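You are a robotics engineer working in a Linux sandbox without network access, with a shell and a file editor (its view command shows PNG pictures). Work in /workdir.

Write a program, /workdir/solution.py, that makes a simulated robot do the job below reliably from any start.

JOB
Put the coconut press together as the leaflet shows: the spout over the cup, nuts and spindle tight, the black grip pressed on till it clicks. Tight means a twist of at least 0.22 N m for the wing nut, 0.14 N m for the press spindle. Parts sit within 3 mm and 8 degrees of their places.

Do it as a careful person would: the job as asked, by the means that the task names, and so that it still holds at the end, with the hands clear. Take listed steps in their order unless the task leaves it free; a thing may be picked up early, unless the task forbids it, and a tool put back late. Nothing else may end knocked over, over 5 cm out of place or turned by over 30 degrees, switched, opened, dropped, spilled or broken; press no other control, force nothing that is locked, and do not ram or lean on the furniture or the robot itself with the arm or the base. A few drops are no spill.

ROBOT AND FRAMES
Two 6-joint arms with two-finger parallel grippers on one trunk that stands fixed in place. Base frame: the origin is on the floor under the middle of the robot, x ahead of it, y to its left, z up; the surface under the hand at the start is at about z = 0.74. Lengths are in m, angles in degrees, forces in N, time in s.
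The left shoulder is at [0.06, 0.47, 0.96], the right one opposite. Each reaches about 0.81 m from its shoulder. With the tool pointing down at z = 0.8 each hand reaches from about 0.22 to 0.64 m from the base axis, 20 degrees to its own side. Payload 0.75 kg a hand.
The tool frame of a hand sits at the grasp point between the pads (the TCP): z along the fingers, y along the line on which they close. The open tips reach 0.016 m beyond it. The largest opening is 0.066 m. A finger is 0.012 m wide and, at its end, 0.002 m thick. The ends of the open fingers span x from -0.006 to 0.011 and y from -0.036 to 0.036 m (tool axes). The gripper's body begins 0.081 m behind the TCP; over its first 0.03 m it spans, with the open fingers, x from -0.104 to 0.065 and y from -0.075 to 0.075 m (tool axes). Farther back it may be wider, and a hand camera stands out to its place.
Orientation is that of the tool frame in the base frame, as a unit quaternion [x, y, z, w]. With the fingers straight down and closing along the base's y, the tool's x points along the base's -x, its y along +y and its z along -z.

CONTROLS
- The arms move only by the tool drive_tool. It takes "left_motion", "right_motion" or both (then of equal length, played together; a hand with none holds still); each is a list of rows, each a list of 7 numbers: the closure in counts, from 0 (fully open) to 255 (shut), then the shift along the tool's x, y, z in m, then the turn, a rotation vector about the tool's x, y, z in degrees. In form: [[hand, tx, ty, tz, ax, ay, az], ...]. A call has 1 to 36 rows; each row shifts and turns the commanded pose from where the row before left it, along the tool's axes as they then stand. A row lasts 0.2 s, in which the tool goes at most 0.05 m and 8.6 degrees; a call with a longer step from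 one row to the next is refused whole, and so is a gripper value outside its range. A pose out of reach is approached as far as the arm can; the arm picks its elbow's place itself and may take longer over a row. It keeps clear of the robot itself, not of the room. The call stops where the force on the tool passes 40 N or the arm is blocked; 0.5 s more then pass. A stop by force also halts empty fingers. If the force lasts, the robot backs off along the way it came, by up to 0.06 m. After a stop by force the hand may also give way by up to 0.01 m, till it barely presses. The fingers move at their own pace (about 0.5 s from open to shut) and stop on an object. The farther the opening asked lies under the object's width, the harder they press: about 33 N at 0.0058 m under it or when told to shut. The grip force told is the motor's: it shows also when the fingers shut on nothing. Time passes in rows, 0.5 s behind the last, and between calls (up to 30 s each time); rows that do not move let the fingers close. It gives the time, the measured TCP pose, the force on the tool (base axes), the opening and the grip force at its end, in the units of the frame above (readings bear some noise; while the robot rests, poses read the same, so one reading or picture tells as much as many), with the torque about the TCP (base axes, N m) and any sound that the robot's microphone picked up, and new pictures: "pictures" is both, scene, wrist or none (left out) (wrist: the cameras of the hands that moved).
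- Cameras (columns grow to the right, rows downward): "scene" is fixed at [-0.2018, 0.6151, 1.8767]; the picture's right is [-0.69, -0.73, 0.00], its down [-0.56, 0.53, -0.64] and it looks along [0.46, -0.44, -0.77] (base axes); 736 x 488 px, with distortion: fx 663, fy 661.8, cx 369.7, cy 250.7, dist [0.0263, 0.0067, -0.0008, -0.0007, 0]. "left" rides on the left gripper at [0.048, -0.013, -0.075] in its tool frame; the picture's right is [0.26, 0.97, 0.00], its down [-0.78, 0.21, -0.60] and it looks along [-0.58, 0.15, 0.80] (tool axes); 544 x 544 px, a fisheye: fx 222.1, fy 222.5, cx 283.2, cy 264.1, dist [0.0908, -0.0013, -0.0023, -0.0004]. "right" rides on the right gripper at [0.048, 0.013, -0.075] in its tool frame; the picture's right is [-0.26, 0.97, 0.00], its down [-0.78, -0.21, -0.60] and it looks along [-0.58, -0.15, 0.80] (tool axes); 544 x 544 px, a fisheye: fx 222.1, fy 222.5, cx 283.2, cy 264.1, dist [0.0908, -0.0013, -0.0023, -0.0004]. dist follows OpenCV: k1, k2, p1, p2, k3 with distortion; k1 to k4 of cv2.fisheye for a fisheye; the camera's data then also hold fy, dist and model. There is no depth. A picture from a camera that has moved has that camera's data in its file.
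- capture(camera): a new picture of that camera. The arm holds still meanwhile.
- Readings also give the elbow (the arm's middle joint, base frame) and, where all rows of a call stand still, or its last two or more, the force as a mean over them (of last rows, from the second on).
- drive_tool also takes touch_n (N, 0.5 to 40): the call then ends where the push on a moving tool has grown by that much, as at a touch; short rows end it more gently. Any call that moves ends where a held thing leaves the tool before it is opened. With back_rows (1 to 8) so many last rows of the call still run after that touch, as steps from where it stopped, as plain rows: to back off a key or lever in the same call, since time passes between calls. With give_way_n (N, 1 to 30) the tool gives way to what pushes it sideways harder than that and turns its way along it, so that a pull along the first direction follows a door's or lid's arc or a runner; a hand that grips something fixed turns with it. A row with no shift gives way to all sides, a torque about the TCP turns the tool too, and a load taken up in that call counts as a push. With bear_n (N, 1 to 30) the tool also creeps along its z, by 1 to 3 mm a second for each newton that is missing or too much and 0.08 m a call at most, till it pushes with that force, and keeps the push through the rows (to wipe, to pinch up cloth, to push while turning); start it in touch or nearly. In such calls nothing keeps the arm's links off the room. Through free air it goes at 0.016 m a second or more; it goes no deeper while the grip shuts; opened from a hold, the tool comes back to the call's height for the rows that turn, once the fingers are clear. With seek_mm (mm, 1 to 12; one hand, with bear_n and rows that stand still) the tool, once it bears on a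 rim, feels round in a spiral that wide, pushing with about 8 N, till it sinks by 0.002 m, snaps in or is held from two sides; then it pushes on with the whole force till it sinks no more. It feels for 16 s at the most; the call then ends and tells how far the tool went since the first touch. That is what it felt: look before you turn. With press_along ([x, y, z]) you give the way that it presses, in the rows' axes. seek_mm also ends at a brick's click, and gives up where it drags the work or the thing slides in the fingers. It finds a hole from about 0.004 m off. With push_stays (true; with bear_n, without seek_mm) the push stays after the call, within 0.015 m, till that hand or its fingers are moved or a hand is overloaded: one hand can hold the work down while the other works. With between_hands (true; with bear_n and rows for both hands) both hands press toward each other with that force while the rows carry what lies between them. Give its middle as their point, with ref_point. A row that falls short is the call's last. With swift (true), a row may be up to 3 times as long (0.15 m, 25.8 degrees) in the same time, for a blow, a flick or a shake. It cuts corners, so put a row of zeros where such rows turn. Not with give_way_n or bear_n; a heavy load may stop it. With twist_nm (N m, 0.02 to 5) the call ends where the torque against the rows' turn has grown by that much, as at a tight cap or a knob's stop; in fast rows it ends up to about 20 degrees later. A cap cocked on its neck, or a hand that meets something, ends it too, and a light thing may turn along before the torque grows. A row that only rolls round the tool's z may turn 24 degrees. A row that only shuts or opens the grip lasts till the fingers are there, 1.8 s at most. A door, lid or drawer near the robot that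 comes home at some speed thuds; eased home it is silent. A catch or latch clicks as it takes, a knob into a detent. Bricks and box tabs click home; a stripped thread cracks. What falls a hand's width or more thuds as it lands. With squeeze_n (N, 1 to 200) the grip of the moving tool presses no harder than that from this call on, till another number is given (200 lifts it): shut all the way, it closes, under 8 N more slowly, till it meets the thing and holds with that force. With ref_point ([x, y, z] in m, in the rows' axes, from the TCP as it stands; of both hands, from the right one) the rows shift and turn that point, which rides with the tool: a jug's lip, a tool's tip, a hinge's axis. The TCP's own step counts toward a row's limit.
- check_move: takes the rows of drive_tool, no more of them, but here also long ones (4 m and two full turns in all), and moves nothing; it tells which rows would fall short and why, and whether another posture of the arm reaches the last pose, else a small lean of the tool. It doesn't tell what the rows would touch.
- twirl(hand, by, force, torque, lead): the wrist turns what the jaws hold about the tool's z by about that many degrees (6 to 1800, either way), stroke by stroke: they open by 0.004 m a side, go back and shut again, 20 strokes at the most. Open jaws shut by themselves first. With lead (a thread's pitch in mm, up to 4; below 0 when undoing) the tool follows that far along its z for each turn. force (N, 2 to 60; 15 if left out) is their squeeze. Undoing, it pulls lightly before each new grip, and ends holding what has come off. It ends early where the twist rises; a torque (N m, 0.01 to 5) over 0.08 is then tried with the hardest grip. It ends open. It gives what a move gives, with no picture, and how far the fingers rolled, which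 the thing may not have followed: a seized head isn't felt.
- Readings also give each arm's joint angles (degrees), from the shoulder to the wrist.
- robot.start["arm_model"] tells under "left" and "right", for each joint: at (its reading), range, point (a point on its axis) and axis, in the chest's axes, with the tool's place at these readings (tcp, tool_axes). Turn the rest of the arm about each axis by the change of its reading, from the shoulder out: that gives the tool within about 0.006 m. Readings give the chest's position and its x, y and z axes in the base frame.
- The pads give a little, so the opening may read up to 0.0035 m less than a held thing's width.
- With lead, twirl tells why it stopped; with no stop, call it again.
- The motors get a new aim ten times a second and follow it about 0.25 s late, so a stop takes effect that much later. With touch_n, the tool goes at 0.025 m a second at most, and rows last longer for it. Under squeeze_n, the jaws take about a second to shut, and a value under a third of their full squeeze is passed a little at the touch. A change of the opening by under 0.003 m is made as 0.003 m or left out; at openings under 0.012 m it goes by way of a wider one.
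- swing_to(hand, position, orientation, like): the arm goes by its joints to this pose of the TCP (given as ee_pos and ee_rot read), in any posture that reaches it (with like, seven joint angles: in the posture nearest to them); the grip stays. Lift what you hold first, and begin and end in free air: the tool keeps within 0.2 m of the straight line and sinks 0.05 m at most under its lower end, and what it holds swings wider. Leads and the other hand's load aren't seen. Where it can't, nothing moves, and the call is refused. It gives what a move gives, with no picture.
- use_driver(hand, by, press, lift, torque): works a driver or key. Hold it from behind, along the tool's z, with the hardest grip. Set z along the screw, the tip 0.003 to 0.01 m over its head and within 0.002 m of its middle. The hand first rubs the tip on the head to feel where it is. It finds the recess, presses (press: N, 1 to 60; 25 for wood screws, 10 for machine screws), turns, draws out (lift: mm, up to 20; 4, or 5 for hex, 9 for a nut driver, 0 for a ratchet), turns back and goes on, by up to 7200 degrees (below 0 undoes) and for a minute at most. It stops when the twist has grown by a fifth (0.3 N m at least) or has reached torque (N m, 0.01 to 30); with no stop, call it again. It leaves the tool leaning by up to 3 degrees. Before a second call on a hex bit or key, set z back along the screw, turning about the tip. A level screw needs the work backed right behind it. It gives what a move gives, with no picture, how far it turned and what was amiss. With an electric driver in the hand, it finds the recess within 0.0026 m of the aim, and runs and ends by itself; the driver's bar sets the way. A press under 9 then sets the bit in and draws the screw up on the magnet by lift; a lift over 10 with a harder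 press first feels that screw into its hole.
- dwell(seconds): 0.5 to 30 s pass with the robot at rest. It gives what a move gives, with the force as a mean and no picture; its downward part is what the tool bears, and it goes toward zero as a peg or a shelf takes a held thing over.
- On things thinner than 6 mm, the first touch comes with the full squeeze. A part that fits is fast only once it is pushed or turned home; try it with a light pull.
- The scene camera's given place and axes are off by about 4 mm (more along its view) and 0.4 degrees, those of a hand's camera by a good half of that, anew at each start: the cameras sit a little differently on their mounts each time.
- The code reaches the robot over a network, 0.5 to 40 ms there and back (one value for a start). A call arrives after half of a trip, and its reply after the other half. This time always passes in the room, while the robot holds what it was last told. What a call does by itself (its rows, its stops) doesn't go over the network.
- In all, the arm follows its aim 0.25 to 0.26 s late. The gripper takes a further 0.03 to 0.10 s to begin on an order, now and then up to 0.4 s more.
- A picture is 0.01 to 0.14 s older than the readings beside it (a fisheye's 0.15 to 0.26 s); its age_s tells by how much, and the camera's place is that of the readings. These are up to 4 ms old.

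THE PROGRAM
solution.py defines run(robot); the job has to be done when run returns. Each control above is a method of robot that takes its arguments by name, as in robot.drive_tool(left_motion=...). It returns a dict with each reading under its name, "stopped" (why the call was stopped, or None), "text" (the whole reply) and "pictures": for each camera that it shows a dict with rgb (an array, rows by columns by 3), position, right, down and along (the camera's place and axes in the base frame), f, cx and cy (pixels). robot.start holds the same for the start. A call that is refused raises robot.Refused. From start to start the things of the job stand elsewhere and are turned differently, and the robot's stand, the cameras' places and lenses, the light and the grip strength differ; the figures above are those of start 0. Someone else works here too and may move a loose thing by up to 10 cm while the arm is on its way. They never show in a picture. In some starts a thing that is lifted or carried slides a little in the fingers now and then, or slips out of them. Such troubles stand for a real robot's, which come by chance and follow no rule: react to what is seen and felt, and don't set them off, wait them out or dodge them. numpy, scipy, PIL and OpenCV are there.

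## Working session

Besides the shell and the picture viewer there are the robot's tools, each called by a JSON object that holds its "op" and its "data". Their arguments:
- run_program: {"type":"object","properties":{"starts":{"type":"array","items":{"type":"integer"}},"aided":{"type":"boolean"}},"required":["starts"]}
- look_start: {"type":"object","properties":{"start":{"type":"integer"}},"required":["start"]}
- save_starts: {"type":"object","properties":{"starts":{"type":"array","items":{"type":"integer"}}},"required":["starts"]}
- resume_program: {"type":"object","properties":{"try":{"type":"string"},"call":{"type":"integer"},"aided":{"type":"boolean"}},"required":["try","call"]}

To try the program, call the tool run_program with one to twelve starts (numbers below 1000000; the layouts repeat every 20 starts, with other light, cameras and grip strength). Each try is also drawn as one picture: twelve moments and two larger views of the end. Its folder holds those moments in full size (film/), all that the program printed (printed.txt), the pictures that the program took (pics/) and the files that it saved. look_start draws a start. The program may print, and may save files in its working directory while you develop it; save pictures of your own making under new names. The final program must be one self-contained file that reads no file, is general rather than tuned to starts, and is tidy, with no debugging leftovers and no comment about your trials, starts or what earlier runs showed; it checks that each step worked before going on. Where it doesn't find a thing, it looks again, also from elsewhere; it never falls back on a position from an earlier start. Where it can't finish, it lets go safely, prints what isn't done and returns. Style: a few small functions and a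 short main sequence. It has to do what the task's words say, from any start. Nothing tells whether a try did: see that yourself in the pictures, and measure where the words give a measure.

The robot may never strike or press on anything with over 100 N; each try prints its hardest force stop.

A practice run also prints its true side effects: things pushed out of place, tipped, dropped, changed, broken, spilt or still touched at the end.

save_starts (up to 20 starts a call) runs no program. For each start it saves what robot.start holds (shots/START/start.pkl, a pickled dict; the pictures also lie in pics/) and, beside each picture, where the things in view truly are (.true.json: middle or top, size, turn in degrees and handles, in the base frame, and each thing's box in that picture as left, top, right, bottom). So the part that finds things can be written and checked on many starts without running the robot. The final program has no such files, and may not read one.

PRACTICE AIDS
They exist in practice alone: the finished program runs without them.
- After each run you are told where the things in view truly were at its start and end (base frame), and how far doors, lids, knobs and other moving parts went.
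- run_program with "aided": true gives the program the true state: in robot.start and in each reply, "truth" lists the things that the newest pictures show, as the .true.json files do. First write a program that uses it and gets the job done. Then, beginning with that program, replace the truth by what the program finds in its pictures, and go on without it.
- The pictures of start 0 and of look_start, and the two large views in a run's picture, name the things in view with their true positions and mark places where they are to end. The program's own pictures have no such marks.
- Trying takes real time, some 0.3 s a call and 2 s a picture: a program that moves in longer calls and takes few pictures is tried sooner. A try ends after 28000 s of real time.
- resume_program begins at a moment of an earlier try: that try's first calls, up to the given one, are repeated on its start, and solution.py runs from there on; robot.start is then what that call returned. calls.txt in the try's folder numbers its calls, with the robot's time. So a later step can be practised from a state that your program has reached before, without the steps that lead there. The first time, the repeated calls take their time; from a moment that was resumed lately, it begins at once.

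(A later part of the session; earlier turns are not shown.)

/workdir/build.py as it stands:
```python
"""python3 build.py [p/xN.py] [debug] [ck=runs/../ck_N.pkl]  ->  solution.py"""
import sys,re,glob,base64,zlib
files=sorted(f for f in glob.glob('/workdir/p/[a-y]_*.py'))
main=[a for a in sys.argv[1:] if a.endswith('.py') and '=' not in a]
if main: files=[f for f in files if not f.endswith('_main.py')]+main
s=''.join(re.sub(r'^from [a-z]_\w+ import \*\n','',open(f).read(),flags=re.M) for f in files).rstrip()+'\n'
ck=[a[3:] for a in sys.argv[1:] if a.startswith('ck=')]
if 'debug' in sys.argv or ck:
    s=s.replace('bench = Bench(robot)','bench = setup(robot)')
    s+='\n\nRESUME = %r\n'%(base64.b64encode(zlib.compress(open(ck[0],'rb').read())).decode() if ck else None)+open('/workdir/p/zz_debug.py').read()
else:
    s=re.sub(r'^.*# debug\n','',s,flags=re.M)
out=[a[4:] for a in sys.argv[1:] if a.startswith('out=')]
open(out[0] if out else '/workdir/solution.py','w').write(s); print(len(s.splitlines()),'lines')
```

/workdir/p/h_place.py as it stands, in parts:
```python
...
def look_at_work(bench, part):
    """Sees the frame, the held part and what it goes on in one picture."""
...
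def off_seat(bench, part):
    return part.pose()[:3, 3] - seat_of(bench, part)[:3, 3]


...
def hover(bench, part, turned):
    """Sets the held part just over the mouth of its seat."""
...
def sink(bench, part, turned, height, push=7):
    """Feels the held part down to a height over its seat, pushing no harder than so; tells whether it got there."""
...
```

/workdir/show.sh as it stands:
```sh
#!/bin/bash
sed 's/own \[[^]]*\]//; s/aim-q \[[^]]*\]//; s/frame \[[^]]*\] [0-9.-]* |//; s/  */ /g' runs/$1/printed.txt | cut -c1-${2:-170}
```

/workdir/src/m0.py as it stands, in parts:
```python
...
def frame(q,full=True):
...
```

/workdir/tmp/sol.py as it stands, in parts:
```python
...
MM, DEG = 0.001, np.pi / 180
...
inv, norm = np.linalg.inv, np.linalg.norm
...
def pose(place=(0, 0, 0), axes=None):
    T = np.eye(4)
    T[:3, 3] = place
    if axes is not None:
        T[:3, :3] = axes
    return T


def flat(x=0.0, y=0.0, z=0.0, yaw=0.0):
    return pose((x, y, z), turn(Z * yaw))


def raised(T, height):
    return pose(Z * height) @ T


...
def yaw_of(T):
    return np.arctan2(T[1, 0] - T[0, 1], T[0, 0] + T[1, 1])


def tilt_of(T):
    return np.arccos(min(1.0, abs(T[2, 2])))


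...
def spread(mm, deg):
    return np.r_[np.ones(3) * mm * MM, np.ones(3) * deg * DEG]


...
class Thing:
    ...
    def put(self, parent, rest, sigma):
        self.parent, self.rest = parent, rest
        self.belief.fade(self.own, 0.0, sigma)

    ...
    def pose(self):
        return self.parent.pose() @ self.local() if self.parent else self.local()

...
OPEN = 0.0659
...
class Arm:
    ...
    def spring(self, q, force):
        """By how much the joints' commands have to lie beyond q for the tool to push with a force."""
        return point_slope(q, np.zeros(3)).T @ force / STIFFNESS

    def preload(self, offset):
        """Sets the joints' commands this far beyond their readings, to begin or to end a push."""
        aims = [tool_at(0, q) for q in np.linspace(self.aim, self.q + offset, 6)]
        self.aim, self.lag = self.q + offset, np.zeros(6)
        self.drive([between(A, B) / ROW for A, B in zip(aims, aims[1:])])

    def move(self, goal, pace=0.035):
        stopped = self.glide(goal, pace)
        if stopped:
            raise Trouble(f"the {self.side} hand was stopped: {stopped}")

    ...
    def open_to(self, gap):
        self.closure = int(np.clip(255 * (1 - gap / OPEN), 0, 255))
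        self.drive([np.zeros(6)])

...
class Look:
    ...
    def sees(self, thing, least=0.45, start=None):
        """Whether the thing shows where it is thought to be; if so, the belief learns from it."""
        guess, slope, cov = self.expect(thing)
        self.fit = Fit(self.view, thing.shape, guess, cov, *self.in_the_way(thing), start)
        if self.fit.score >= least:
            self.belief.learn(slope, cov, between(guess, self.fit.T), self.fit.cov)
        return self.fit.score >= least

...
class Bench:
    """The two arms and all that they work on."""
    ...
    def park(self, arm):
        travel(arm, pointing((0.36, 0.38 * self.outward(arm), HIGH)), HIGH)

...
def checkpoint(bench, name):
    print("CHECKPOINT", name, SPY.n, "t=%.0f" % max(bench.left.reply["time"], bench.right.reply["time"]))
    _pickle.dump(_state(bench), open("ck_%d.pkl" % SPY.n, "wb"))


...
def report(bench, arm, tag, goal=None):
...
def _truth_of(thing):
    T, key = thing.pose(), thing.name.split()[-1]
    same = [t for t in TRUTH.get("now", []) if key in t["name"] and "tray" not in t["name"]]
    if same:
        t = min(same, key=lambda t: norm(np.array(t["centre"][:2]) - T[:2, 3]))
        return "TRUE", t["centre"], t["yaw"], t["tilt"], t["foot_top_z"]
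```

```bash
cd /workdir && ./show.sh 022_start3 170 | grep -v "sees frame"
```

```text
PART wing nut
 grip cost 0.2 lean 0 [ 43.19 29.89 107.08 3.34 42. 43.88] [63.99 21.21 79.63 3.2 77.96 68.47]
 #733 sees wing nut True 0.66/1.00 moved [-0.48 -1.98 -0.01] | err [-0.7 -4.7 -0. ] tilt 0.0 true 0
 #735 sees wing nut True 0.62/1.00 moved [0.39 0.05 0.13] | err [-0.3 -4.6 0.1] tilt 0.0 true 0
#739 at grip: tcp [ 354.69 -191.54 771.24] gap 63.6 F [-1.8 -1.6 1.1] T [-0.02 -0.01 -0.03] miss [-0.01 -0.9 -0.28] [ 0.13 0.1 -0.19]
#740 shut: tcp [ 355.7 -190.64 771.34] gap 38.8 F [-1.2 -1.1 2.2] T [-0.07 0.07 0.05] miss [ 1. 0. -0.18] [ 0.13 -0.03 -0.07]
#741 lifted: tcp [ 353.05 -191.43 808.29] gap 38.8 F [-1.5 0.7 -2.2] T [ 0.06 -0.04 0.01] 
 #742 sees wing nut True 0.46/0.96 moved [-0.15 0.18 1.38] | err [-0.9 -4.1 1.7] tilt 0.6 true 0
 #745 sees wing nut True 0.48/0.96 moved [ 0.31 -0. -0.15] | err [-1.5 -3.4 1.4] tilt 1.7 true 1
CHECKPOINT wing nut over 746 t=1222
 #747 sees wing nut True 0.46/0.96 moved [0.09 0.05 0.07] | err [ 0.2 -4. 1.3] tilt 0.8 true 1
 #749 sees wing nut True 0.43/0.95 moved [-0.06 0.05 0.02] | err [ 0.3 -3.6 2. ] tilt 0.5 true 1
 hover [ 0.18 0.44 14.82] tilt 0.6
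 sink [ 0.18 0.44 14.82] [-1.8 -3.6 -0.9]
 sink [ 0.57 1.29 13.7 ] [-0.4 0.1 1.4]
 sink [-0.33 0.1 8.77] [-1.5 -1.8 2.1]
 sink [-0.2 0.17 8.6 ] [0.9 2. 2.7]
 sink [-0.2 0.27 8.5 ] [-1.1 -2.2 9. ]
 sink [-0.2 0.26 8.4 ] [-0.2 -3.5 8.9]
 sink [-0.2 0.26 8.4 ] [-1. -2.8 9.8]
 sink [-0.1 0.26 8.4 ] [-0.6 -2.2 9.1]
 #758 sees wing nut True 0.44/0.96 moved [ 0.09 0.01 -0.11] | err [ 1.1 -3.6 1.4] tilt 0.4 true 0
 on thread [0.11 0.04 8.22] tilt 0.4
#759 stroke 0 peak 0.00: tcp [259.31 -54.07 967.82] gap 39.0 F [-2.7 -6. 6.4] T [ 0.19 -0.17 0. ] 
 #762 sees wing nut True 0.56/1.00 moved [ 0.52 -0.54 0.63] | err [ 2.3 -4.5 1.9] tilt 0.1 true 0
#772 again: tcp [259.1 -54.56 970.96] gap 38.8 F [-0.7 -0.4 3.8] T [-0.11 0.04 0.02] miss [-0.18 -0.08 0.65] [ 0.15 -0.1 -0.17]
 height 8.4 j5 -60 ('TRUE', [0.257, -0.05, 0.951], -145.0, 0, [0.94, 0.962])
#773 stroke 1 peak 0.00: tcp [258.15 -53.62 970.34] gap 38.8 F [0. 2.4 0.9] T [-0.06 0.08 0.05] 
 #776 sees wing nut True 0.55/1.00 moved [ 0.24 -0.51 -0.34] | err [ 2.2 -4.4 1.8] tilt 0.1 true 0
#779 again: tcp [259.5 -54.65 969.38] gap 38.8 F [-1. -2.5 -0.5] T [ 0.01 -0.12 -0.04] miss [ 0.3 -0.22 0.22] [ 0.03 -0.04 -0.05]
 height 7.3 j5 -60 ('TRUE', [0.257, -0.05, 0.95], 36.0, 0, [0.939, 0.962])
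#780 stroke 2 peak 0.00: tcp [257.76 -53.54 969.05] gap 38.8 F [0. 1.1 1.5] T [-0.15 0.15 0.05] 
 #783 sees wing nut True 0.53/1.00 moved [ 0.25 -0.5 0.44] | err [ 2.1 -4.6 1.5] tilt 0.1 true 0
#787 again: tcp [259.02 -54.32 968.4 ] gap 38.8 F [1.5 1.1 4. ] T [-0.18 0.27 0.03] miss [-0.1 0.29 -0.55] [-0.02 0.12 0.22]
 height 7.0 j5 -60 ('TRUE', [0.257, -0.05, 0.95], -144.0, 0, [0.939, 0.961])
#788 stroke 3 peak 0.00: tcp [258.19 -53.63 968.09] gap 38.8 F [ 1.9 4.2 -1.6] T [-0.12 0.19 0.05] 
 #791 sees wing nut True 0.54/1.00 moved [ 0.32 -0.42 0. ] | err [ 1.9 -4.4 1.9] tilt 0.1 true 0
#794 again: tcp [259.02 -54.42 968.4 ] gap 38.8 F [ 0.3 1.7 -0.8] T [-0.08 -0.04 -0.02] miss [ 0.07 -0.02 0.06] [-0.04 0.13 -0.59]
 height 6.3 j5 -61 ('TRUE', [0.257, -0.05, 0.949], 37.0, 0, [0.938, 0.96])
#795 stroke 4 peak 0.00: tcp [258.1 -53.94 968. ] gap 38.8 F [0.9 1.6 0.8] T [-0.15 0.21 0.04] 
 #798 sees wing nut True 0.55/1.00 moved [ 0.23 -0.41 0.01] | err [ 2. -4.4 1.2] tilt 0.1 true 0
#801 again: tcp [259.11 -54.32 967.4 ] gap 38.8 F [0.9 2.4 1.5] T [-0.03 -0.04 0. ] miss [ 0.12 0.06 -0.16] [-0.03 0.13 -0.55]
 height 5.6 j5 -61 ('TRUE', [0.257, -0.05, 0.949], -144.0, 0, [0.938, 0.96])
#802 stroke 5 peak 0.00: tcp [258.19 -54.14 967.1 ] gap 38.8 F [ 3.3 6.9 -0.5] T [-0.09 0.21 0.04] 
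 #805 sees wing nut True 0.52/1.00 moved [ 0.09 -0.36 0.2 ] | err [ 2.1 -4.6 1.8] tilt 0.1 true 0
#814 again: tcp [259.03 -54.31 966.24] gap 38.8 F [-0.5 -3. 0.9] T [ 0.22 -0.17 -0.04] miss [-0.07 0.33 -0.96] [-0.18 0.33 -0.03]
 height 5.1 j5 -61 ('TRUE', [0.257, -0.05, 0.948], 36.0, 0, [0.937, 0.959])
#815 stroke 6 peak 0.00: tcp [258.27 -53.66 965.87] gap 38.8 F [-0.3 2.2 1.5] T [0. 0.16 0.03] 
 #818 sees wing nut True 0.56/1.00 moved [ 0.22 -0.3 -0.1 ] | err [ 2.1 -4.5 2.1] tilt 0.1 true 0
#824 again: tcp [259.31 -54.72 965.81] gap 38.8 F [2. 4. 0.2] T [-0.04 0.05 0. ] miss [ 0.21 -0.18 -0.67] [-0.13 0.18 -0.04]
 height 4.3 j5 -61 ('TRUE', [0.257, -0.05, 0.947], -144.0, 0, [0.936, 0.958])
#825 stroke 7 peak 0.00: tcp [257.37 -54.25 965.46] gap 38.8 F [ 1.1 5. -2.8] T [0.08 0.09 0.04] 
 #828 sees wing nut True 0.55/1.00 moved [ 0.25 -0.54 -0.07] | err [ 1.7 -3.8 1.2] tilt 0.1 true 0
#839 again: tcp [258.31 -55.51 964.5 ] gap 38.8 F [-0.2 -1.5 2.9] T [ 0.13 -0.11 -0.01] miss [-0.37 0.32 -1.12] [ 0.08 0.07 -0.11]
 height 3.5 j5 -61 ('TRUE', [0.257, -0.051, 0.947], 36.0, 0, [0.936, 0.958])
#840 stroke 8 peak 0.00: tcp [257.98 -55.34 963.9 ] gap 38.8 F [3.2 5.2 3.7] T [-0.16 0.14 0.02] 
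 #843 sees wing nut True 0.55/1.00 moved [ 0.28 -0.47 0.08] | err [ 1.7 -4.8 1.6] tilt 0.0 true 0
#850 again: tcp [258.69 -55.82 966.18] gap 38.8 F [1.2 2.9 0. ] T [-0.13 0.08 0. ] miss [-0.04 -0.03 1.19] [ 0.12 -0.08 -0.4 ]
 height 2.8 j5 -61 ('TRUE', [0.257, -0.051, 0.946], -144.0, 0, [0.935, 0.957])
#851 stroke 9 peak 0.00: tcp [257.96 -55.36 965.74] gap 38.8 F [ 2.6 5.1 -0.3] T [-0.21 0.14 0.04] 
 #854 sees wing nut True 0.58/1.00 moved [ 0.28 -0.33 0.13] | err [ 1.8 -4.1 2.1] tilt 0.1 true 0
#859 again: tcp [258.7 -56.23 964.43] gap 38.8 F [-3.2 -6.8 0.7] T [ 0. -0.14 -0.02] miss [-0.1 -0.09 -0.05] [-0.42 0.33 0.11]
 height 2.2 j5 -60 ('TRUE', [0.257, -0.052, 0.945], 35.0, 0, [0.934, 0.956])
#860 stroke 10 peak 0.00: tcp [257.76 -54.77 963.57] gap 38.8 F [-0.8 -1.7 0. ] T [ 0.08 -0.02 0.01] 
 #863 sees wing nut True 0.57/1.00 moved [ 0.37 -0.4 0.11] | err [ 1.2 -3.7 1.3] tilt 0.1 true 0
#874 again: tcp [258.28 -55.73 963.69] gap 38.8 F [-1.6 -2.9 0.7] T [ 0.11 -0.09 0. ] miss [ 0.05 -0.07 0.03] [-0.18 0.07 -0.15]
 height 1.6 j5 -60 ('TRUE', [0.257, -0.052, 0.945], -144.0, 0, [0.934, 0.956])
#875 stroke 11 peak 0.00: tcp [258.03 -55.37 963.06] gap 38.8 F [-1. 1.4 0.4] T [-0.07 0.21 0.04] 
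 #878 sees wing nut True 0.57/1.00 moved [ 0.26 -0.4 0.02] | err [ 1.7 -3.7 1.5] tilt 0.0 true 0
#879 again: tcp [258.47 -55.43 963.2 ] gap 38.8 F [-0.3 -1.1 2.4] T [-0.18 0.22 -0.01] miss [-0.19 0.32 0.26] [-0.27 0.12 0.87]
 height 0.8 j5 -60 ('TRUE', [0.257, -0.052, 0.944], 36.0, 0, [0.933, 0.955])
 #880 drive_tool: stopped in row 22 (right hand): the torque grew by the amount asked; the commanded pose is now the measured one 
 j5 65.9 Tz 0.11 gap 38.8 [ 0.4 -0.9 -0.2]
 j5 68.2 Tz 0.12 gap 38.8 [ 0.7 0.7 -0.5]
 j5 70.0 Tz 0.15 gap 38.8 [ 0.3 -0.5 -0.1]
 j5 72.0 Tz 0.09 gap 38.8 [ 0.1 -0.4 0.3]
 j5 73.9 Tz 0.12 gap 38.8 [ 0.2 -1.3 0.7]
 j5 75.6 Tz 0.13 gap 38.8 [-0.7 -1.1 -0.6]
 j5 77.4 Tz 0.17 gap 38.8 [-0.6 -1.2 1.8]
 j5 79.5 Tz 0.18 gap 38.8 [-0.5 -0.8 -0.2]
 j5 81.4 Tz 0.21 gap 38.8 [-0.2 -1.2 -0.3]
 j5 83.2 Tz 0.24 gap 38.8 [1.8 0.5 0.7]
 j5 84.8 Tz 0.27 gap 38.8 [1.1 1.5 0.1]
 j5 86.7 Tz 0.31 gap 38.8 [1.8 2. 1. ]
 j5 88.6 Tz 0.33 gap 38.8 [1. 2.1 2.8]
#893 stroke 12 peak 0.33: tcp [257.64 -55.36 962.96] gap 38.8 F [1. 2.1 2.8] T [-0.09 0.05 0.33] 
 #896 sees wing nut True 0.47/1.00 moved [-0.08 0.15 -0.55] | err [ 1.3 -3.3 0.4] tilt 0.0 true 0
 DONE [-0.04 0.06 -0.21] ('TRUE', [0.257, -0.052, 0.944], -112.0, 0, [0.933, 0.955])
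CHECKPOINT wing nut done 896 t=1509
PART spindle
 grip cost 7.5 lean 0 [ 17.4 34.59 91.55 3.2 52.65 108.53] [ 55.91 28.57 69.66 2.92 80.57 -120.01]
 #900 sees spindle True 0.50/1.00 moved [-0.5 -1.33 -0.2 ] | err [-1.7 -6. -0.2] tilt 0.0 true 0
 #902 sees spindle True 0.51/1.00 moved [ 0.41 -0.05 0.11] | err [-1.2 -6. -0.1] tilt 0.0 true 0
#910 at grip: tcp [ 499.8 -330.32 795.63] gap 52.8 F [ 0.6 -0.6 -1.7] T [ 0.01 -0.09 0. ] miss [-0.95 -0.27 -0.68] [-0.07 0.32 0.31]
#911 shut: tcp [ 500.1 -330.23 796.13] gap 29.2 F [ 1.5 0.6 -0.1] T [ 0.01 -0.01 0.04] miss [-0.65 -0.18 -0.18] [-0.07 0.32 0.48]
#912 lifted: tcp [ 499.12 -332.12 832.64] gap 29.2 F [ 0. 0.1 -3.3] T [ 0.04 -0.07 0. ] 
 #913 sees spindle True 0.40/0.94 moved [-0.03 1.27 1.45] | err [-1.1 -5.8 1.2] tilt 0.9 true 0
 #917 sees spindle True 0.52/0.94 moved [ 0.09 0.26 -0.06] | err [ 0.6 -4.8 1.3] tilt 1.2 true 1
 #917 sees cross bar True 0.61/0.57 moved [ 0.38 -0.21 0.39] | err [ 2.4 -4.4 0.4] tilt 1.8 true 0
CHECKPOINT spindle over 918 t=1557
 #919 sees spindle True 0.53/0.94 moved [ 0.19 0.08 -0.36] | err [ 2.5 -4.9 0.5] tilt 0.9 true 1
 #919 sees cross bar True 0.71/0.51 moved [ 0.16 -0.22 -0.15] | err [ 2.4 -5.3 0.3] tilt 1.9 true 0
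 #921 sees spindle True 0.52/0.94 moved [ 0.05 0.01 -0.04] | err [ 1.5 -5.1 0.4] tilt 0.2 true 1
 #921 sees cross bar True 0.72/0.51 moved [-0.04 -0.03 -0.11] | err [ 2.2 -5.4 0.2] tilt 1.9 true 0
 hover [ 0.01 -0.32 31.02] tilt 0.3
 sink [ 0.01 -0.32 31.02] [-0.7 -0.1 -0.9]
 sink [ 0.1 -0.51 27.66] [-2.2 -2.3 -1.5]
 sink [-0.21 -0.22 23.44] [ 2.5 4.7 -0.9]
 sink [-0.44 -0.45 21.36] [ 4. 5.1 -0.2]
 sink [-0.04 -0.03 19.7 ] [-3.1 -3.7 -2.9]
 sink [-0.14 0.17 18.9 ] [-1.7 -3.2 -0.7]
 sink [-0.34 -0.53 18.62] [ 3.1 3.8 -1.5]
 sink [-0.36 0.16 14.48] [ 3. 3.5 -0.9]
 sink [-0.45 0.17 13.22] [-0.7 -2.4 3.1]
 sink [-0.26 0.27 13.2 ] [ 0.1 -1.4 7.7]
 sink [-0.26 0.27 13.2 ] [-0.8 -1. 8.2]
 sink [-0.26 0.27 13.2 ] [-0.8 -1.5 9.1]
 sink [-0.36 0.27 13.2 ] [-0.9 -0.3 7.9]
 #935 sees spindle True 0.55/0.94 moved [ 0.98 -0.08 0.04] | err [ 2.8 -5.1 0.4] tilt 1.4 true 0
 #935 sees cross bar True 0.78/0.48 moved [ 0.07 -0.07 -0.01] | err [ 2.1 -5.4 0.3] tilt 1.9 true 0
 on thread [ 0.69 0.27 13.15] tilt 1.4
#937 stroke 0 peak 0.00: tcp [334.38 -59.23 961.69] gap 29.2 F [-4.4 -5.6 3.7] T [ 0.17 -0.38 0.06] 
 #940 sees spindle True 0.46/1.00 moved [0.25 0.35 1.09] | err [ 2.5 -5. 1.3] tilt 0.2 true 0
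#950 again: tcp [333.66 -59.12 965.51] gap 29.2 F [1.7 1.4 5.5] T [-0.14 0.14 0.01] miss [-0.85 -0.16 0.84] [0.08 0.21 0.27]
 height 12.9 j5 -149 ('TRUE', [0.333, -0.054, 0.943], -61.0, 0, [0.913, 0.973])
#952 stroke 1 peak 0.00: tcp [333.55 -59.11 964.04] gap 29.2 F [2. 2.2 0.5] T [-0.26 0.13 0.06] 
 #955 sees spindle True 0.45/1.00 moved [ 0.13 0.27 -0.16] | err [ 2.5 -4.9 0.7] tilt 0.2 true 0
#965 again: tcp [333.95 -58.74 961.95] gap 29.2 F [0.6 0.4 0.2] T [ 0.01 -0.05 0.03] miss [-0.52 0.18 -1.14] [-0.14 0.13 -0.22]
 height 11.2 j5 -150 ('TRUE', [0.333, -0.054, 0.942], 30.0, 0, [0.912, 0.972])
#967 stroke 2 peak 0.00: tcp [333.34 -58.83 960.64] gap 29.2 F [2.2 2.8 0.7] T [-0.11 0.23 0.05] 
 #970 sees spindle True 0.49/1.00 moved [0.17 0.29 0.3 ] | err [ 1.3 -5.2 1.8] tilt 0.2 true 0
#977 again: tcp [334.12 -58.76 963.63] gap 29.2 F [ 1.3 1.3 -1.1] T [-0.08 0.03 -0.01] miss [-0.22 0.4 1.44] [-0.03 0.17 -0.29]
 height 10.0 j5 -150 ('TRUE', [0.333, -0.054, 0.941], 121.0, 0, [0.911, 0.971])
#979 stroke 3 peak 0.00: tcp [333.14 -58.44 962.42] gap 29.2 F [ 0. -0.8 -1.2] T [-0.14 0.13 0.06] 
 #982 sees spindle True 0.50/1.00 moved [0.22 0.25 0.16] | err [ 1.2 -4.9 1.5] tilt 0.1 true 0
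#988 again: tcp [334.03 -58.75 961.66] gap 29.2 F [ 0.6 2. -1.1] T [-0.04 0.01 0. ] miss [-0.14 0.14 0.81] [-0.28 -0.21 -0.22]
 height 8.6 j5 -149 ('TRUE', [0.333, -0.054, 0.939], -149.0, 0, [0.909, 0.969])
#990 stroke 4 peak 0.00: tcp [333.53 -58.74 960.43] gap 29.2 F [-0.2 0.7 -1.1] T [-0.09 0.22 0.04] 
 #993 sees spindle True 0.48/1.00 moved [0.27 0.29 0.05] | err [ 1.1 -5.1 1. ] tilt 0.2 true 0
#999 again: tcp [333.92 -58.96 959.27] gap 29.2 F [ 2.3 1.9 -0.7] T [ 0.02 -0.01 -0.02] miss [-0.2 0.13 -0.12] [-0.28 -0.23 -0.19]
 height 7.2 j5 -150 ('TRUE', [0.333, -0.054, 0.938], -57.0, 0, [0.908, 0.968])
#1001 stroke 5 peak 0.00: tcp [333.54 -59.14 958.27] gap 29.2 F [ 0.7 0.8 -2.4] T [-0.01 0.13 0.01] 
 #1004 sees spindle True 0.47/1.00 moved [0.21 0.31 0.32] | err [ 1.4 -5.2 0.7] tilt 0.2 true 0
#1009 again: tcp [334.22 -58.96 957.86] gap 29.2 F [ 0.7 2. -2.9] T [-0.01 -0.06 -0.02] miss [-0.19 0.25 -0.22] [-0.22 0.02 -0. ]
 height 6.0 j5 -150 ('TRUE', [0.333, -0.054, 0.937], 34.0, 0, [0.907, 0.967])
#1011 stroke 6 peak 0.00: tcp [333.04 -58.63 956.55] gap 29.2 F [ 1.7 1.7 -7.2] T [0.06 0.03 0.07] 
 #1014 sees spindle True 0.49/1.00 moved [ 0.13 0.21 -0.21] | err [ 1.1 -4.9 1.1] tilt 0.2 true 0
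#1017 again: tcp [334.12 -58.86 956.26] gap 29.2 F [ 0.2 -0.6 1.9] T [ 0.12 -0.03 0.03] miss [-0. 0.04 -0.25] [-0.19 -0.11 0.11]
 height 4.3 j5 -150 ('TRUE', [0.333, -0.054, 0.935], 125.0, 0, [0.905, 0.965])
#1019 stroke 7 peak 0.00: tcp [333.44 -58.84 954.87] gap 29.2 F [ 1.4 -0.1 2.8] T [-0.01 0.14 0.04] 
 #1022 sees spindle True 0.43/1.00 moved [0.11 0.24 0.46] | err [ 1.2 -5. 1. ] tilt 0.2 true 0
#1025 again: tcp [333.73 -58.97 955.37] gap 29.2 F [-1.4 -1.4 -0.1] T [-0.03 0.02 0. ] miss [-0.48 0.06 -0. ] [-0.27 -0.25 -0.12]
 height 3.2 j5 -150 ('TRUE', [0.333, -0.054, 0.934], -145.0, 0, [0.904, 0.964])
 #1026 drive_tool: stopped in row 4 (right hand): the torque grew by the amount asked; the commanded pose is now the measured one 
 j5 -132.2 Tz 0.14 gap 29.2 [0.2 0. 5. ]
 j5 -130.0 Tz 0.14 gap 29.2 [-1.4 -2.2 -1. ]
 j5 -128.0 Tz 0.11 gap 29.2 [-0.4 -2.6 0.5]
 j5 -126.2 Tz 0.19 gap 29.2 [-0.7 -2.2 0.1]
 j5 -124.4 Tz 0.20 gap 29.2 [-0.2 -1.5 -0.2]
 j5 -122.8 Tz 0.18 gap 29.2 [-1.1 -2.6 -0.2]
 j5 -120.6 Tz 0.20 gap 29.2 [-2.3 -3.9 0.2]
 j5 -119.0 Tz 0.28 gap 29.2 [1. 0.3 3.9]
 j5 -116.9 Tz 0.23 gap 29.2 [-0.5 -2.5 -0.1]
 j5 -114.8 Tz 0.25 gap 29.2 [-0.9 -1.6 -0.2]
 j5 -113.3 Tz 0.27 gap 29.2 [-2.1 -2.7 0. ]
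 j5 -111.5 Tz 0.33 gap 29.2 [-0.3 -1.7 -0.5]
 j5 -109.8 Tz 0.41 gap 29.2 [-1.3 -2.3 1. ]
#1039 stroke 8 peak 0.41: tcp [333.72 -58.86 955.17] gap 29.2 F [-1.3 -2.3 1. ] T [ 0.15 -0.07 0.41] 
 #1042 sees spindle True 0.58/1.00 moved [ 0.07 0.3 -0.82] | err [ 1. -5. -0.2] tilt 0.1 true 0
 DONE [-0.04 0.15 2.18] ('TRUE', [0.333, -0.054, 0.934], 178.0, 0, [0.904, 0.964])
CHECKPOINT spindle done 1042 t=1792
 grip cost 0.0 lean 0 [ 20. 24.62 116.11 3.13 38.1 81.04] [ 56.08 28.15 63.76 3.08 86.75 -29.76]
 #1047 sees star grip True 0.79/1.00 moved [-0.66 -1.54 0.19] | err [-1.8 -4.7 0.2] tilt 0.0 true 0
 #1049 sees star grip True 0.84/1.00 moved [-0.09 0.11 0. ] | err [-1.9 -4.6 0.2] tilt 0.0 true 0
#1056 at grip: tcp [ 407.02 -341.93 776.69] gap 66.0 F [0.4 0.8 1.1] T [-0.02 0.02 0. ] miss [0.44 0.22 0.1 ] [-0.23 0.08 -0.2 ]
#1057 shut: tcp [ 406.42 -342.35 776.4 ] gap 47.6 F [0.5 0.9 6.6] T [-0.08 0.17 0.02] miss [-0.16 -0.2 -0.19] [-0.07 0.12 0.05]
#1058 lifted: tcp [ 406.71 -344.03 815.72] gap 47.6 F [ 0.5 0.2 -2.9] T [ 0.06 -0.09 -0.01] 
 #1059 sees star grip True 0.81/1.00 moved [0.35 0.46 0.3 ] | err [-1.1 -3.9 1. ] tilt 1.6 true 1
 #1063 sees star grip True 0.74/1.00 moved [ 0.17 -0.15 -0.01] | err [-0.6 -5.6 1.2] tilt 1.5 true 2
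 #1063 sees spindle True 0.60/1.00 moved [0.39 0.16 0.24] | err [ 1.1 -5. -0. ] tilt 0.1 true 0
 #1065 sees star grip True 0.71/1.00 moved [ 0.1 0.11 -0.16] | err [ 0.7 -5.8 1. ] tilt 0.4 true 0
 #1065 sees spindle False 0.19/0.40 moved [0. 0. 0.] | err [ 1. -5.8 -0.1] tilt 0.1 true 0
CHECKPOINT star over 1065 t=1842
calls 1065 cpu 12
```

```bash
cd /workdir && cat > p/x12.py <<'E'
def run(robot):
    bench = Bench(robot)
    arm, star = bench.right, bench.star
    turned = flat(yaw=yaw_of(star.pose()) - yaw_of(bench.frame.pose()))
    hover(bench, star, turned)
    sink(bench, star, turned, -0.01, 4)
    look_at_work(bench, star)
    print("   on stub", off_seat(bench, star) * 1e3, "tilt %.1f" % (tilt_of(star.pose()) / DEG), _truth_of(star))
    checkpoint(bench, "on stub")
    slack = arm.aim - arm.q
    for push in (4, 8, 12, 16, 20, 24, 28):
        arm.preload(slack + arm.spring(arm.q, -push * Z))
        report(bench, arm, "push %d" % push)
        print(repr(arm.reply["text"][-300:]), [k for k in arm.reply])
        look_at_work(bench, star)
        print("   ", off_seat(bench, star) * 1e3, "tilt %.1f" % (tilt_of(star.pose()) / DEG), _truth_of(star))
    arm.preload(np.zeros(6))
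    report(bench, arm, "relaxed")
    arm.open_to(OPEN)
    star.put(bench.frame, inv(bench.frame.pose()) @ star.pose(), spread(1.5, 1.5))
    arm.move(raised(arm.pose(), 0.035), 0.012)
    look = bench.look(arm); look.sees(bench.frame, .35); look.sees(star, 0.3)
    print("   DONE", off_seat(bench, star) * 1e3, _truth_of(star))
    bench.park(arm)
E
python3 build.py p/x12.py ck=runs/022_start3/ck_1065.pkl
```

```text
1542 lines
```

{"op": "resume_program", "data": {"try": "022_start3", "call": 1065, "aided": true}}

```text
start 3: the program ran to its end; ended at 1890 s after 34 calls; force stops 3, the hardest at 43 N; side effects: none; picture: runs/023_start3/film.png
truly, at the start (base frame, m): press frame middle [0.46, 0.016, 0.842], turned -172.0 degrees; milk cup middle [0.343, 0.263, 0.764], turned -95.0 degrees; milk strainer middle [0.364, 0.376, 0.755], turned -95.0 degrees; drip pan middle [0.531, 0.362, 0.757], turned -95.0 degrees; press basket middle [0.547, 0.236, 0.778], turned -95.0 degrees; plunger middle [0.446, 0.25, 0.762], turned -95.0 degrees; post spacer middle [0.501, -0.178, 0.763], turned -89.0 degrees; post spacer middle [0.502, -0.233, 0.763], turned -89.0 degrees; cross bar middle [0.577, -0.262, 0.75], turned -89.0 degrees; thick washer middle [0.431, -0.179, 0.757], turned -89.0 degrees; thick washer middle [0.432, -0.234, 0.757], turned -89.0 degrees; wing nut middle [0.356, -0.186, 0.754], turned -89.0 degrees; wing nut middle [0.357, -0.257, 0.754], turned -89.0 degrees; press spindle middle [0.503, -0.323, 0.776], turned -89.0 degrees; star grip middle [0.408, -0.335, 0.757], turned -89.0 degrees; fittings tray middle [0.467, -0.264, 0.755], turned -89.0 degrees
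truly, at the end (base frame, m): press frame middle [0.333, -0.025, 0.842], turned 178.0 degrees; milk cup middle [0.336, 0.027, 0.773], turned 81.0 degrees; milk strainer middle [0.336, 0.027, 0.792], turned 51.0 degrees; drip pan middle [0.332, -0.043, 0.819], turned 178.0 degrees; press basket middle [0.332, -0.056, 0.85], turned -82.0 degrees; plunger middle [0.331, -0.055, 0.882], turned 81.0 degrees; post spacer middle [0.407, -0.058, 0.895], turned 178.0 degrees; post spacer middle [0.257, -0.051, 0.895], turned -48.0 degrees; cross bar middle [0.333, -0.054, 0.922], turned -3.0 degrees; thick washer middle [0.257, -0.051, 0.931], turned 87.0 degrees; thick washer middle [0.407, -0.058, 0.931], turned 177.0 degrees; wing nut middle [0.257, -0.052, 0.944], turned -112.0 degrees; wing nut middle [0.407, -0.058, 0.944], turned -157.0 degrees; press spindle middle [0.333, -0.054, 0.934], turned 178.0 degrees; star grip middle [0.333, -0.054, 0.968], turned 58.0 degrees; basket tray middle [0.454, 0.317, 0.748], turned -95.0 degrees
wn [ 0.37  0.13  0.43  0.27 -1.83 -0.23] | err [ 1.5 -5.8  0.5] tilt 0.9 true 0
     #1092 sees spindle False 0.00/0.16 moved [0. 0. 0.] own [-0.14 -0.04 -0.53  0.1  -0.07 -0.06] | err [ 0.7 -5.8 -0.1] tilt 0.0 true 0
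    [-0.08  0.04  0.57] tilt 0.9 ('TRUE', [0.332, -0.054, 0.968], 58.0, 0, [0.953, 0.982])
   #1093 drive_tool: stopped in row 5 (right hand): the force on the tool passed its limit at 43 N (the readings are from after the stop); the commanded pose is now the measured one 
#1093 push 28: frame [334.75 -29.99] 177.1 | tcp [333.12 -58.   982.55] gap 48.0 F [-1.8 -2.  -5.5] T [ 0.09 -0.04 -0.11] aim-q [0. 0. 0. 0. 0. 0.]
'osition: [0.0001, -0.0, 0.9599]\nchest axes: [[1.0, 0.0, -0.0001], [0.0, 1.0, 0.0], [0.0001, 0.0, 1.0]]\nstops so far: 3, the hardest at 43 N\nstopped in row 5 (right hand): the force on the tool passed its limit at 43 N (the readings are from after the stop); the commanded pose is now the measured one' ['stopped', 'text', 'time', 'left_ee_pos', 'left_ee_rot', 'left_ft_force', 'left_wrist_torque', 'left_finger_gap', 'left_finger_force', 'left_joint angles', 'left_elbow', 'right_ee_pos', 'right_ee_rot', 'right_ft_force', 'right_wrist_torque', 'right_finger_gap', 'right_finger_force', 'right_joint angles', 'right_elbow', "right joints allow a turn about the tool's z of", 'chest position', 'chest axes', 'stops so far', 'stopped in row 5 (right hand)', 'truth', 'pictures']
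     #1094 sees frame True 0.78/0.31 moved [ 0.52 -0.31 -0.02] own [-0.51  3.28  0.92  0.03  0.17 -0.81] | err [ 2.3 -5.3  0.9] tilt 0.2 true 0
     #1094 sees star grip True 0.70/1.00 moved [-0.13  1.43  3.19] own [ 0.42 -1.32  3.61 -0.66 -1.86  0.51] | err [ 0.7 -5.5 -0. ] tilt 1.4 true 0
     #1094 sees spindle False 0.06/0.15 moved [0. 0. 0.] own [-0.14 -0.04 -0.53  0.1  -0.07 -0.06] | err [ 1.1 -6.1 -0.1] tilt 0.1 true 0
    [-0.29  0.53  0.05] tilt 1.4 ('TRUE', [0.333, -0.054, 0.968], 59.0, 0, [0.953, 0.982])
#1095 relaxed: frame [335.27 -30.31] 177.1 | tcp [333.13 -57.89 982.57] gap 48.0 F [-1.3  0.1 -4. ] T [ 0.07 -0.02 -0.03] aim-q [ 0.   -0.03  0.05 -0.   -0.02  0.  ]
     #1098 sees frame True 0.70/0.38 moved [ 0.01 -0.02 -0.07] own [-0.52  3.3   0.85  0.04  0.16 -0.79] | err [ 2.3 -5.3  0.9] tilt 0.2 true 0
     #1098 sees star grip True 0.80/1.00 moved [ 0.36 -0.19  0.28] own [-0.36  0.17  0.28  0.23  0.29  0.12] | err [ 1.1 -5.6  0.3] tilt 1.3 true 0
   DONE [0.12 0.39 0.43] ('TRUE', [0.333, -0.054, 0.968], 58.0, 0, [0.953, 0.982])
calls 1099 cpu 3
```

```bash
cd /workdir && ./show.sh 023_start3 260 | grep -v "sees frame\|sees spindle"
```

```text
 #1066 sees star grip True 0.73/1.00 moved [ 0.01 0.1 -0.05] | err [ 0.7 -5.5 1. ] tilt 0.6 true 0
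 #1068 sees star grip True 0.77/1.00 moved [ 0.05 0.08 -0.1 ] | err [ 1.4 -5.3 0.6] tilt 0.0 true 0
 hover [ 0.46 -0.15 14.92] tilt 0.0
 sink [ 0.46 -0.15 14.92] [-0.1 0.2 0.5]
 sink [ 0.81 0.62 11.06] [-1.8 -3.5 -1. ]
 sink [0.17 0.27 9.96] [-0.1 -1.2 -0.4]
 sink [-0.33 -0.02 8.48] [0.9 0.9 1.7]
 sink [-0.08 0.42 5.07] [3.1 3.1 0.1]
 sink [-0.03 0.97 3.96] [2.8 3. 0.9]
 sink [-0.07 0.73 1.89] [-0.2 -1.7 3.2]
 sink [0.12 1.02 1.75] [-1.8 -3.2 7.4]
 sink [-0.07 0.53 2.09] [ 0.3 -0.4 -0.5]
 sink [0.12 0.63 1.69] [ 1. 1.8 12.1]
 sink [-0.03 0.57 1.96] [2.3 3.8 6.8]
 sink [-0.13 0.47 1.96] [2.6 3.7 6.3]
 #1080 sees star grip True 0.78/1.00 moved [ 0.02 -0.01 0.07] | err [ 0.8 -5.8 0.7] tilt 0.3 true 0
 on stub [-0.17 -0. 1.79] tilt 0.3 ('TRUE', [0.333, -0.054, 0.969], 58.0, 0, [0.954, 0.983])
CHECKPOINT on stub 1080 t=1861
#1081 push 4: tcp [333.39 -57.04 987.6 ] gap 47.6 F [1.6 3.4 7.8] T [ 0.1 -0.09 -0.01] 
"ger_force: 27.1\nright_joint angles: [56.5, 27.9, 0.0, 64.0, 2.0, 86.6, -30.0]\nright_elbow: [0.1661, -0.309, 1.1967]\nright joints allow a turn about the tool's z of: [200.0, -140.0]\nchest position: [-0.0001, 0.0001, 0.9599]\nchest axes: [[1.0, 0.0, 0.0001]
 #1082 sees star grip True 0.78/1.00 moved [-0.01 -0.01 0.03] | err [ 1.6 -5.3 0.5] tilt 0.2 true 0
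 [-0.59 -0.67 1.6 ] tilt 0.2 ('TRUE', [0.332, -0.055, 0.969], 58.0, 0, [0.954, 0.983])
#1083 push 8: tcp [333.3 -57.13 987.42] gap 47.6 F [ 4. 5.9 15.3] T [-0.03 -0.06 0.02] 
"er_force: 27.6\nright_joint angles: [56.5, 27.8, 0.0, 64.2, 1.9, 86.5, -30.1]\nright_elbow: [0.1658, -0.3091, 1.1981]\nright joints allow a turn about the tool's z of: [200.0, -140.0]\nchest position: [-0.0001, 0.0001, 0.9599]\nchest axes: [[1.0, 0.0, 0.0001]
 #1084 sees star grip True 0.78/1.00 moved [0. 0.01 0.01] | err [ 1.6 -5.4 0.3] tilt 0.3 true 0
 [-0.49 -0.53 1.49] tilt 0.3 ('TRUE', [0.332, -0.055, 0.968], 58.0, 0, [0.954, 0.983])
#1085 push 12: tcp [333.1 -57.23 987.22] gap 47.6 F [ 3.3 5.6 20. ] T [ 0.07 -0.16 -0.05] 
"nger_force: 26.3\nright_joint angles: [56.6, 27.5, 0.0, 64.7, 1.8, 86.0, -30.1]\nright_elbow: [0.165, -0.3099, 1.199]\nright joints allow a turn about the tool's z of: [200.0, -140.0]\nchest position: [-0.0001, 0.0002, 0.9599]\nchest axes: [[1.0, 0.0, 0.0001]
 #1086 drive_tool: None heard: snap
 #1086 sees star grip True 0.77/1.00 moved [-0.01 0.03 0.01] | err [ 1.6 -6.2 0.4] tilt 0.5 true 0
 [-0.38 -0.15 0.59] tilt 0.5 ('TRUE', [0.332, -0.054, 0.967], 58.0, 0, [0.953, 0.982])
#1087 push 16: tcp [333.3 -56.92 986.29] gap 47.6 F [ 4.4 8.1 32.7] T [-0.14 0.23 -0.02] 
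"nger_force: 27.1\nright_joint angles: [56.6, 27.4, 0.0, 65.0, 1.8, 85.5, -30.1]\nright_elbow: [0.165, -0.311, 1.1989]\nright joints allow a turn about the tool's z of: [200.0, -140.0]\nchest position: [-0.0002, 0.0002, 0.9599]\nchest axes: [[1.0, 0.0, 0.0003]
 #1088 sees star grip True 0.78/1.00 moved [-0.07 -0.07 0.04] | err [ 1.7 -5.9 0.2] tilt 0.5 true 0
 [-0.35 -0.16 0.46] tilt 0.5 ('TRUE', [0.332, -0.054, 0.967], 58.0, 0, [0.953, 0.982])
 #1089 drive_tool: stopped in row 5 (right hand): the force on the tool passed its limit at 40 N (the readings are from after the stop); the commanded pose is now the measured one 
#1089 push 20: tcp [333.02 -56.9 986.5 ] gap 47.6 F [0.8 1.2 4.2] T [-0.16 0.24 -0.04] 
't position: [0.0, -0.0, 0.9599]\nchest axes: [[1.0, 0.0, 0.0001], [0.0, 1.0, 0.0], [-0.0001, 0.0, 1.0]]\nstops so far: 1, the hardest at 40 N\nstopped in row 5 (right hand): the force on the tool passed its limit at 40 N (the readings are from after the stop)
 #1090 sees star grip True 0.77/1.00 moved [-0.03 0.04 0.13] | err [ 1.6 -5.7 0.5] tilt 0.9 true 0
 [-0.29 0.15 0.57] tilt 0.9 ('TRUE', [0.332, -0.054, 0.968], 58.0, 0, [0.953, 0.982])
 #1091 drive_tool: stopped in row 5 (right hand): the force on the tool passed its limit at 42 N (the readings are from after the stop); the commanded pose is now the measured one 
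#1091 push 24: tcp [332.92 -57. 986.32] gap 47.6 F [2.1 2.4 5.6] T [-0.2 0.29 -0.02] 
'sition: [-0.0001, -0.0, 0.9599]\nchest axes: [[1.0, 0.0, 0.0001], [0.0, 1.0, 0.0], [-0.0001, 0.0, 1.0]]\nstops so far: 2, the hardest at 42 N\nstopped in row 5 (right hand): the force on the tool passed its limit at 42 N (the readings are from after the stop)
 #1092 sees star grip True 0.76/1.00 moved [-0.08 -0.07 0.17] | err [ 1.5 -5.8 0.5] tilt 0.9 true 0
 [-0.08 0.04 0.57] tilt 0.9 ('TRUE', [0.332, -0.054, 0.968], 58.0, 0, [0.953, 0.982])
 #1093 drive_tool: stopped in row 5 (right hand): the force on the tool passed its limit at 43 N (the readings are from after the stop); the commanded pose is now the measured one 
#1093 push 28: tcp [333.12 -58. 982.55] gap 48.0 F [-1.8 -2. -5.5] T [ 0.09 -0.04 -0.11] 
'osition: [0.0001, -0.0, 0.9599]\nchest axes: [[1.0, 0.0, -0.0001], [0.0, 1.0, 0.0], [0.0001, 0.0, 1.0]]\nstops so far: 3, the hardest at 43 N\nstopped in row 5 (right hand): the force on the tool passed its limit at 43 N (the readings are from after the stop)
 #1094 sees star grip True 0.70/1.00 moved [-0.13 1.43 3.19] | err [ 0.7 -5.5 -0. ] tilt 1.4 true 0
 [-0.29 0.53 0.05] tilt 1.4 ('TRUE', [0.333, -0.054, 0.968], 59.0, 0, [0.953, 0.982])
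#1095 relaxed: tcp [333.13 -57.89 982.57] gap 48.0 F [-1.3 0.1 -4. ] T [ 0.07 -0.02 -0.03] 
 #1098 sees star grip True 0.80/1.00 moved [ 0.36 -0.19 0.28] | err [ 1.1 -5.6 0.3] tilt 1.3 true 0
 DONE [0.12 0.39 0.43] ('TRUE', [0.333, -0.054, 0.968], 58.0, 0, [0.953, 0.982])
calls 1099 cpu 3
```

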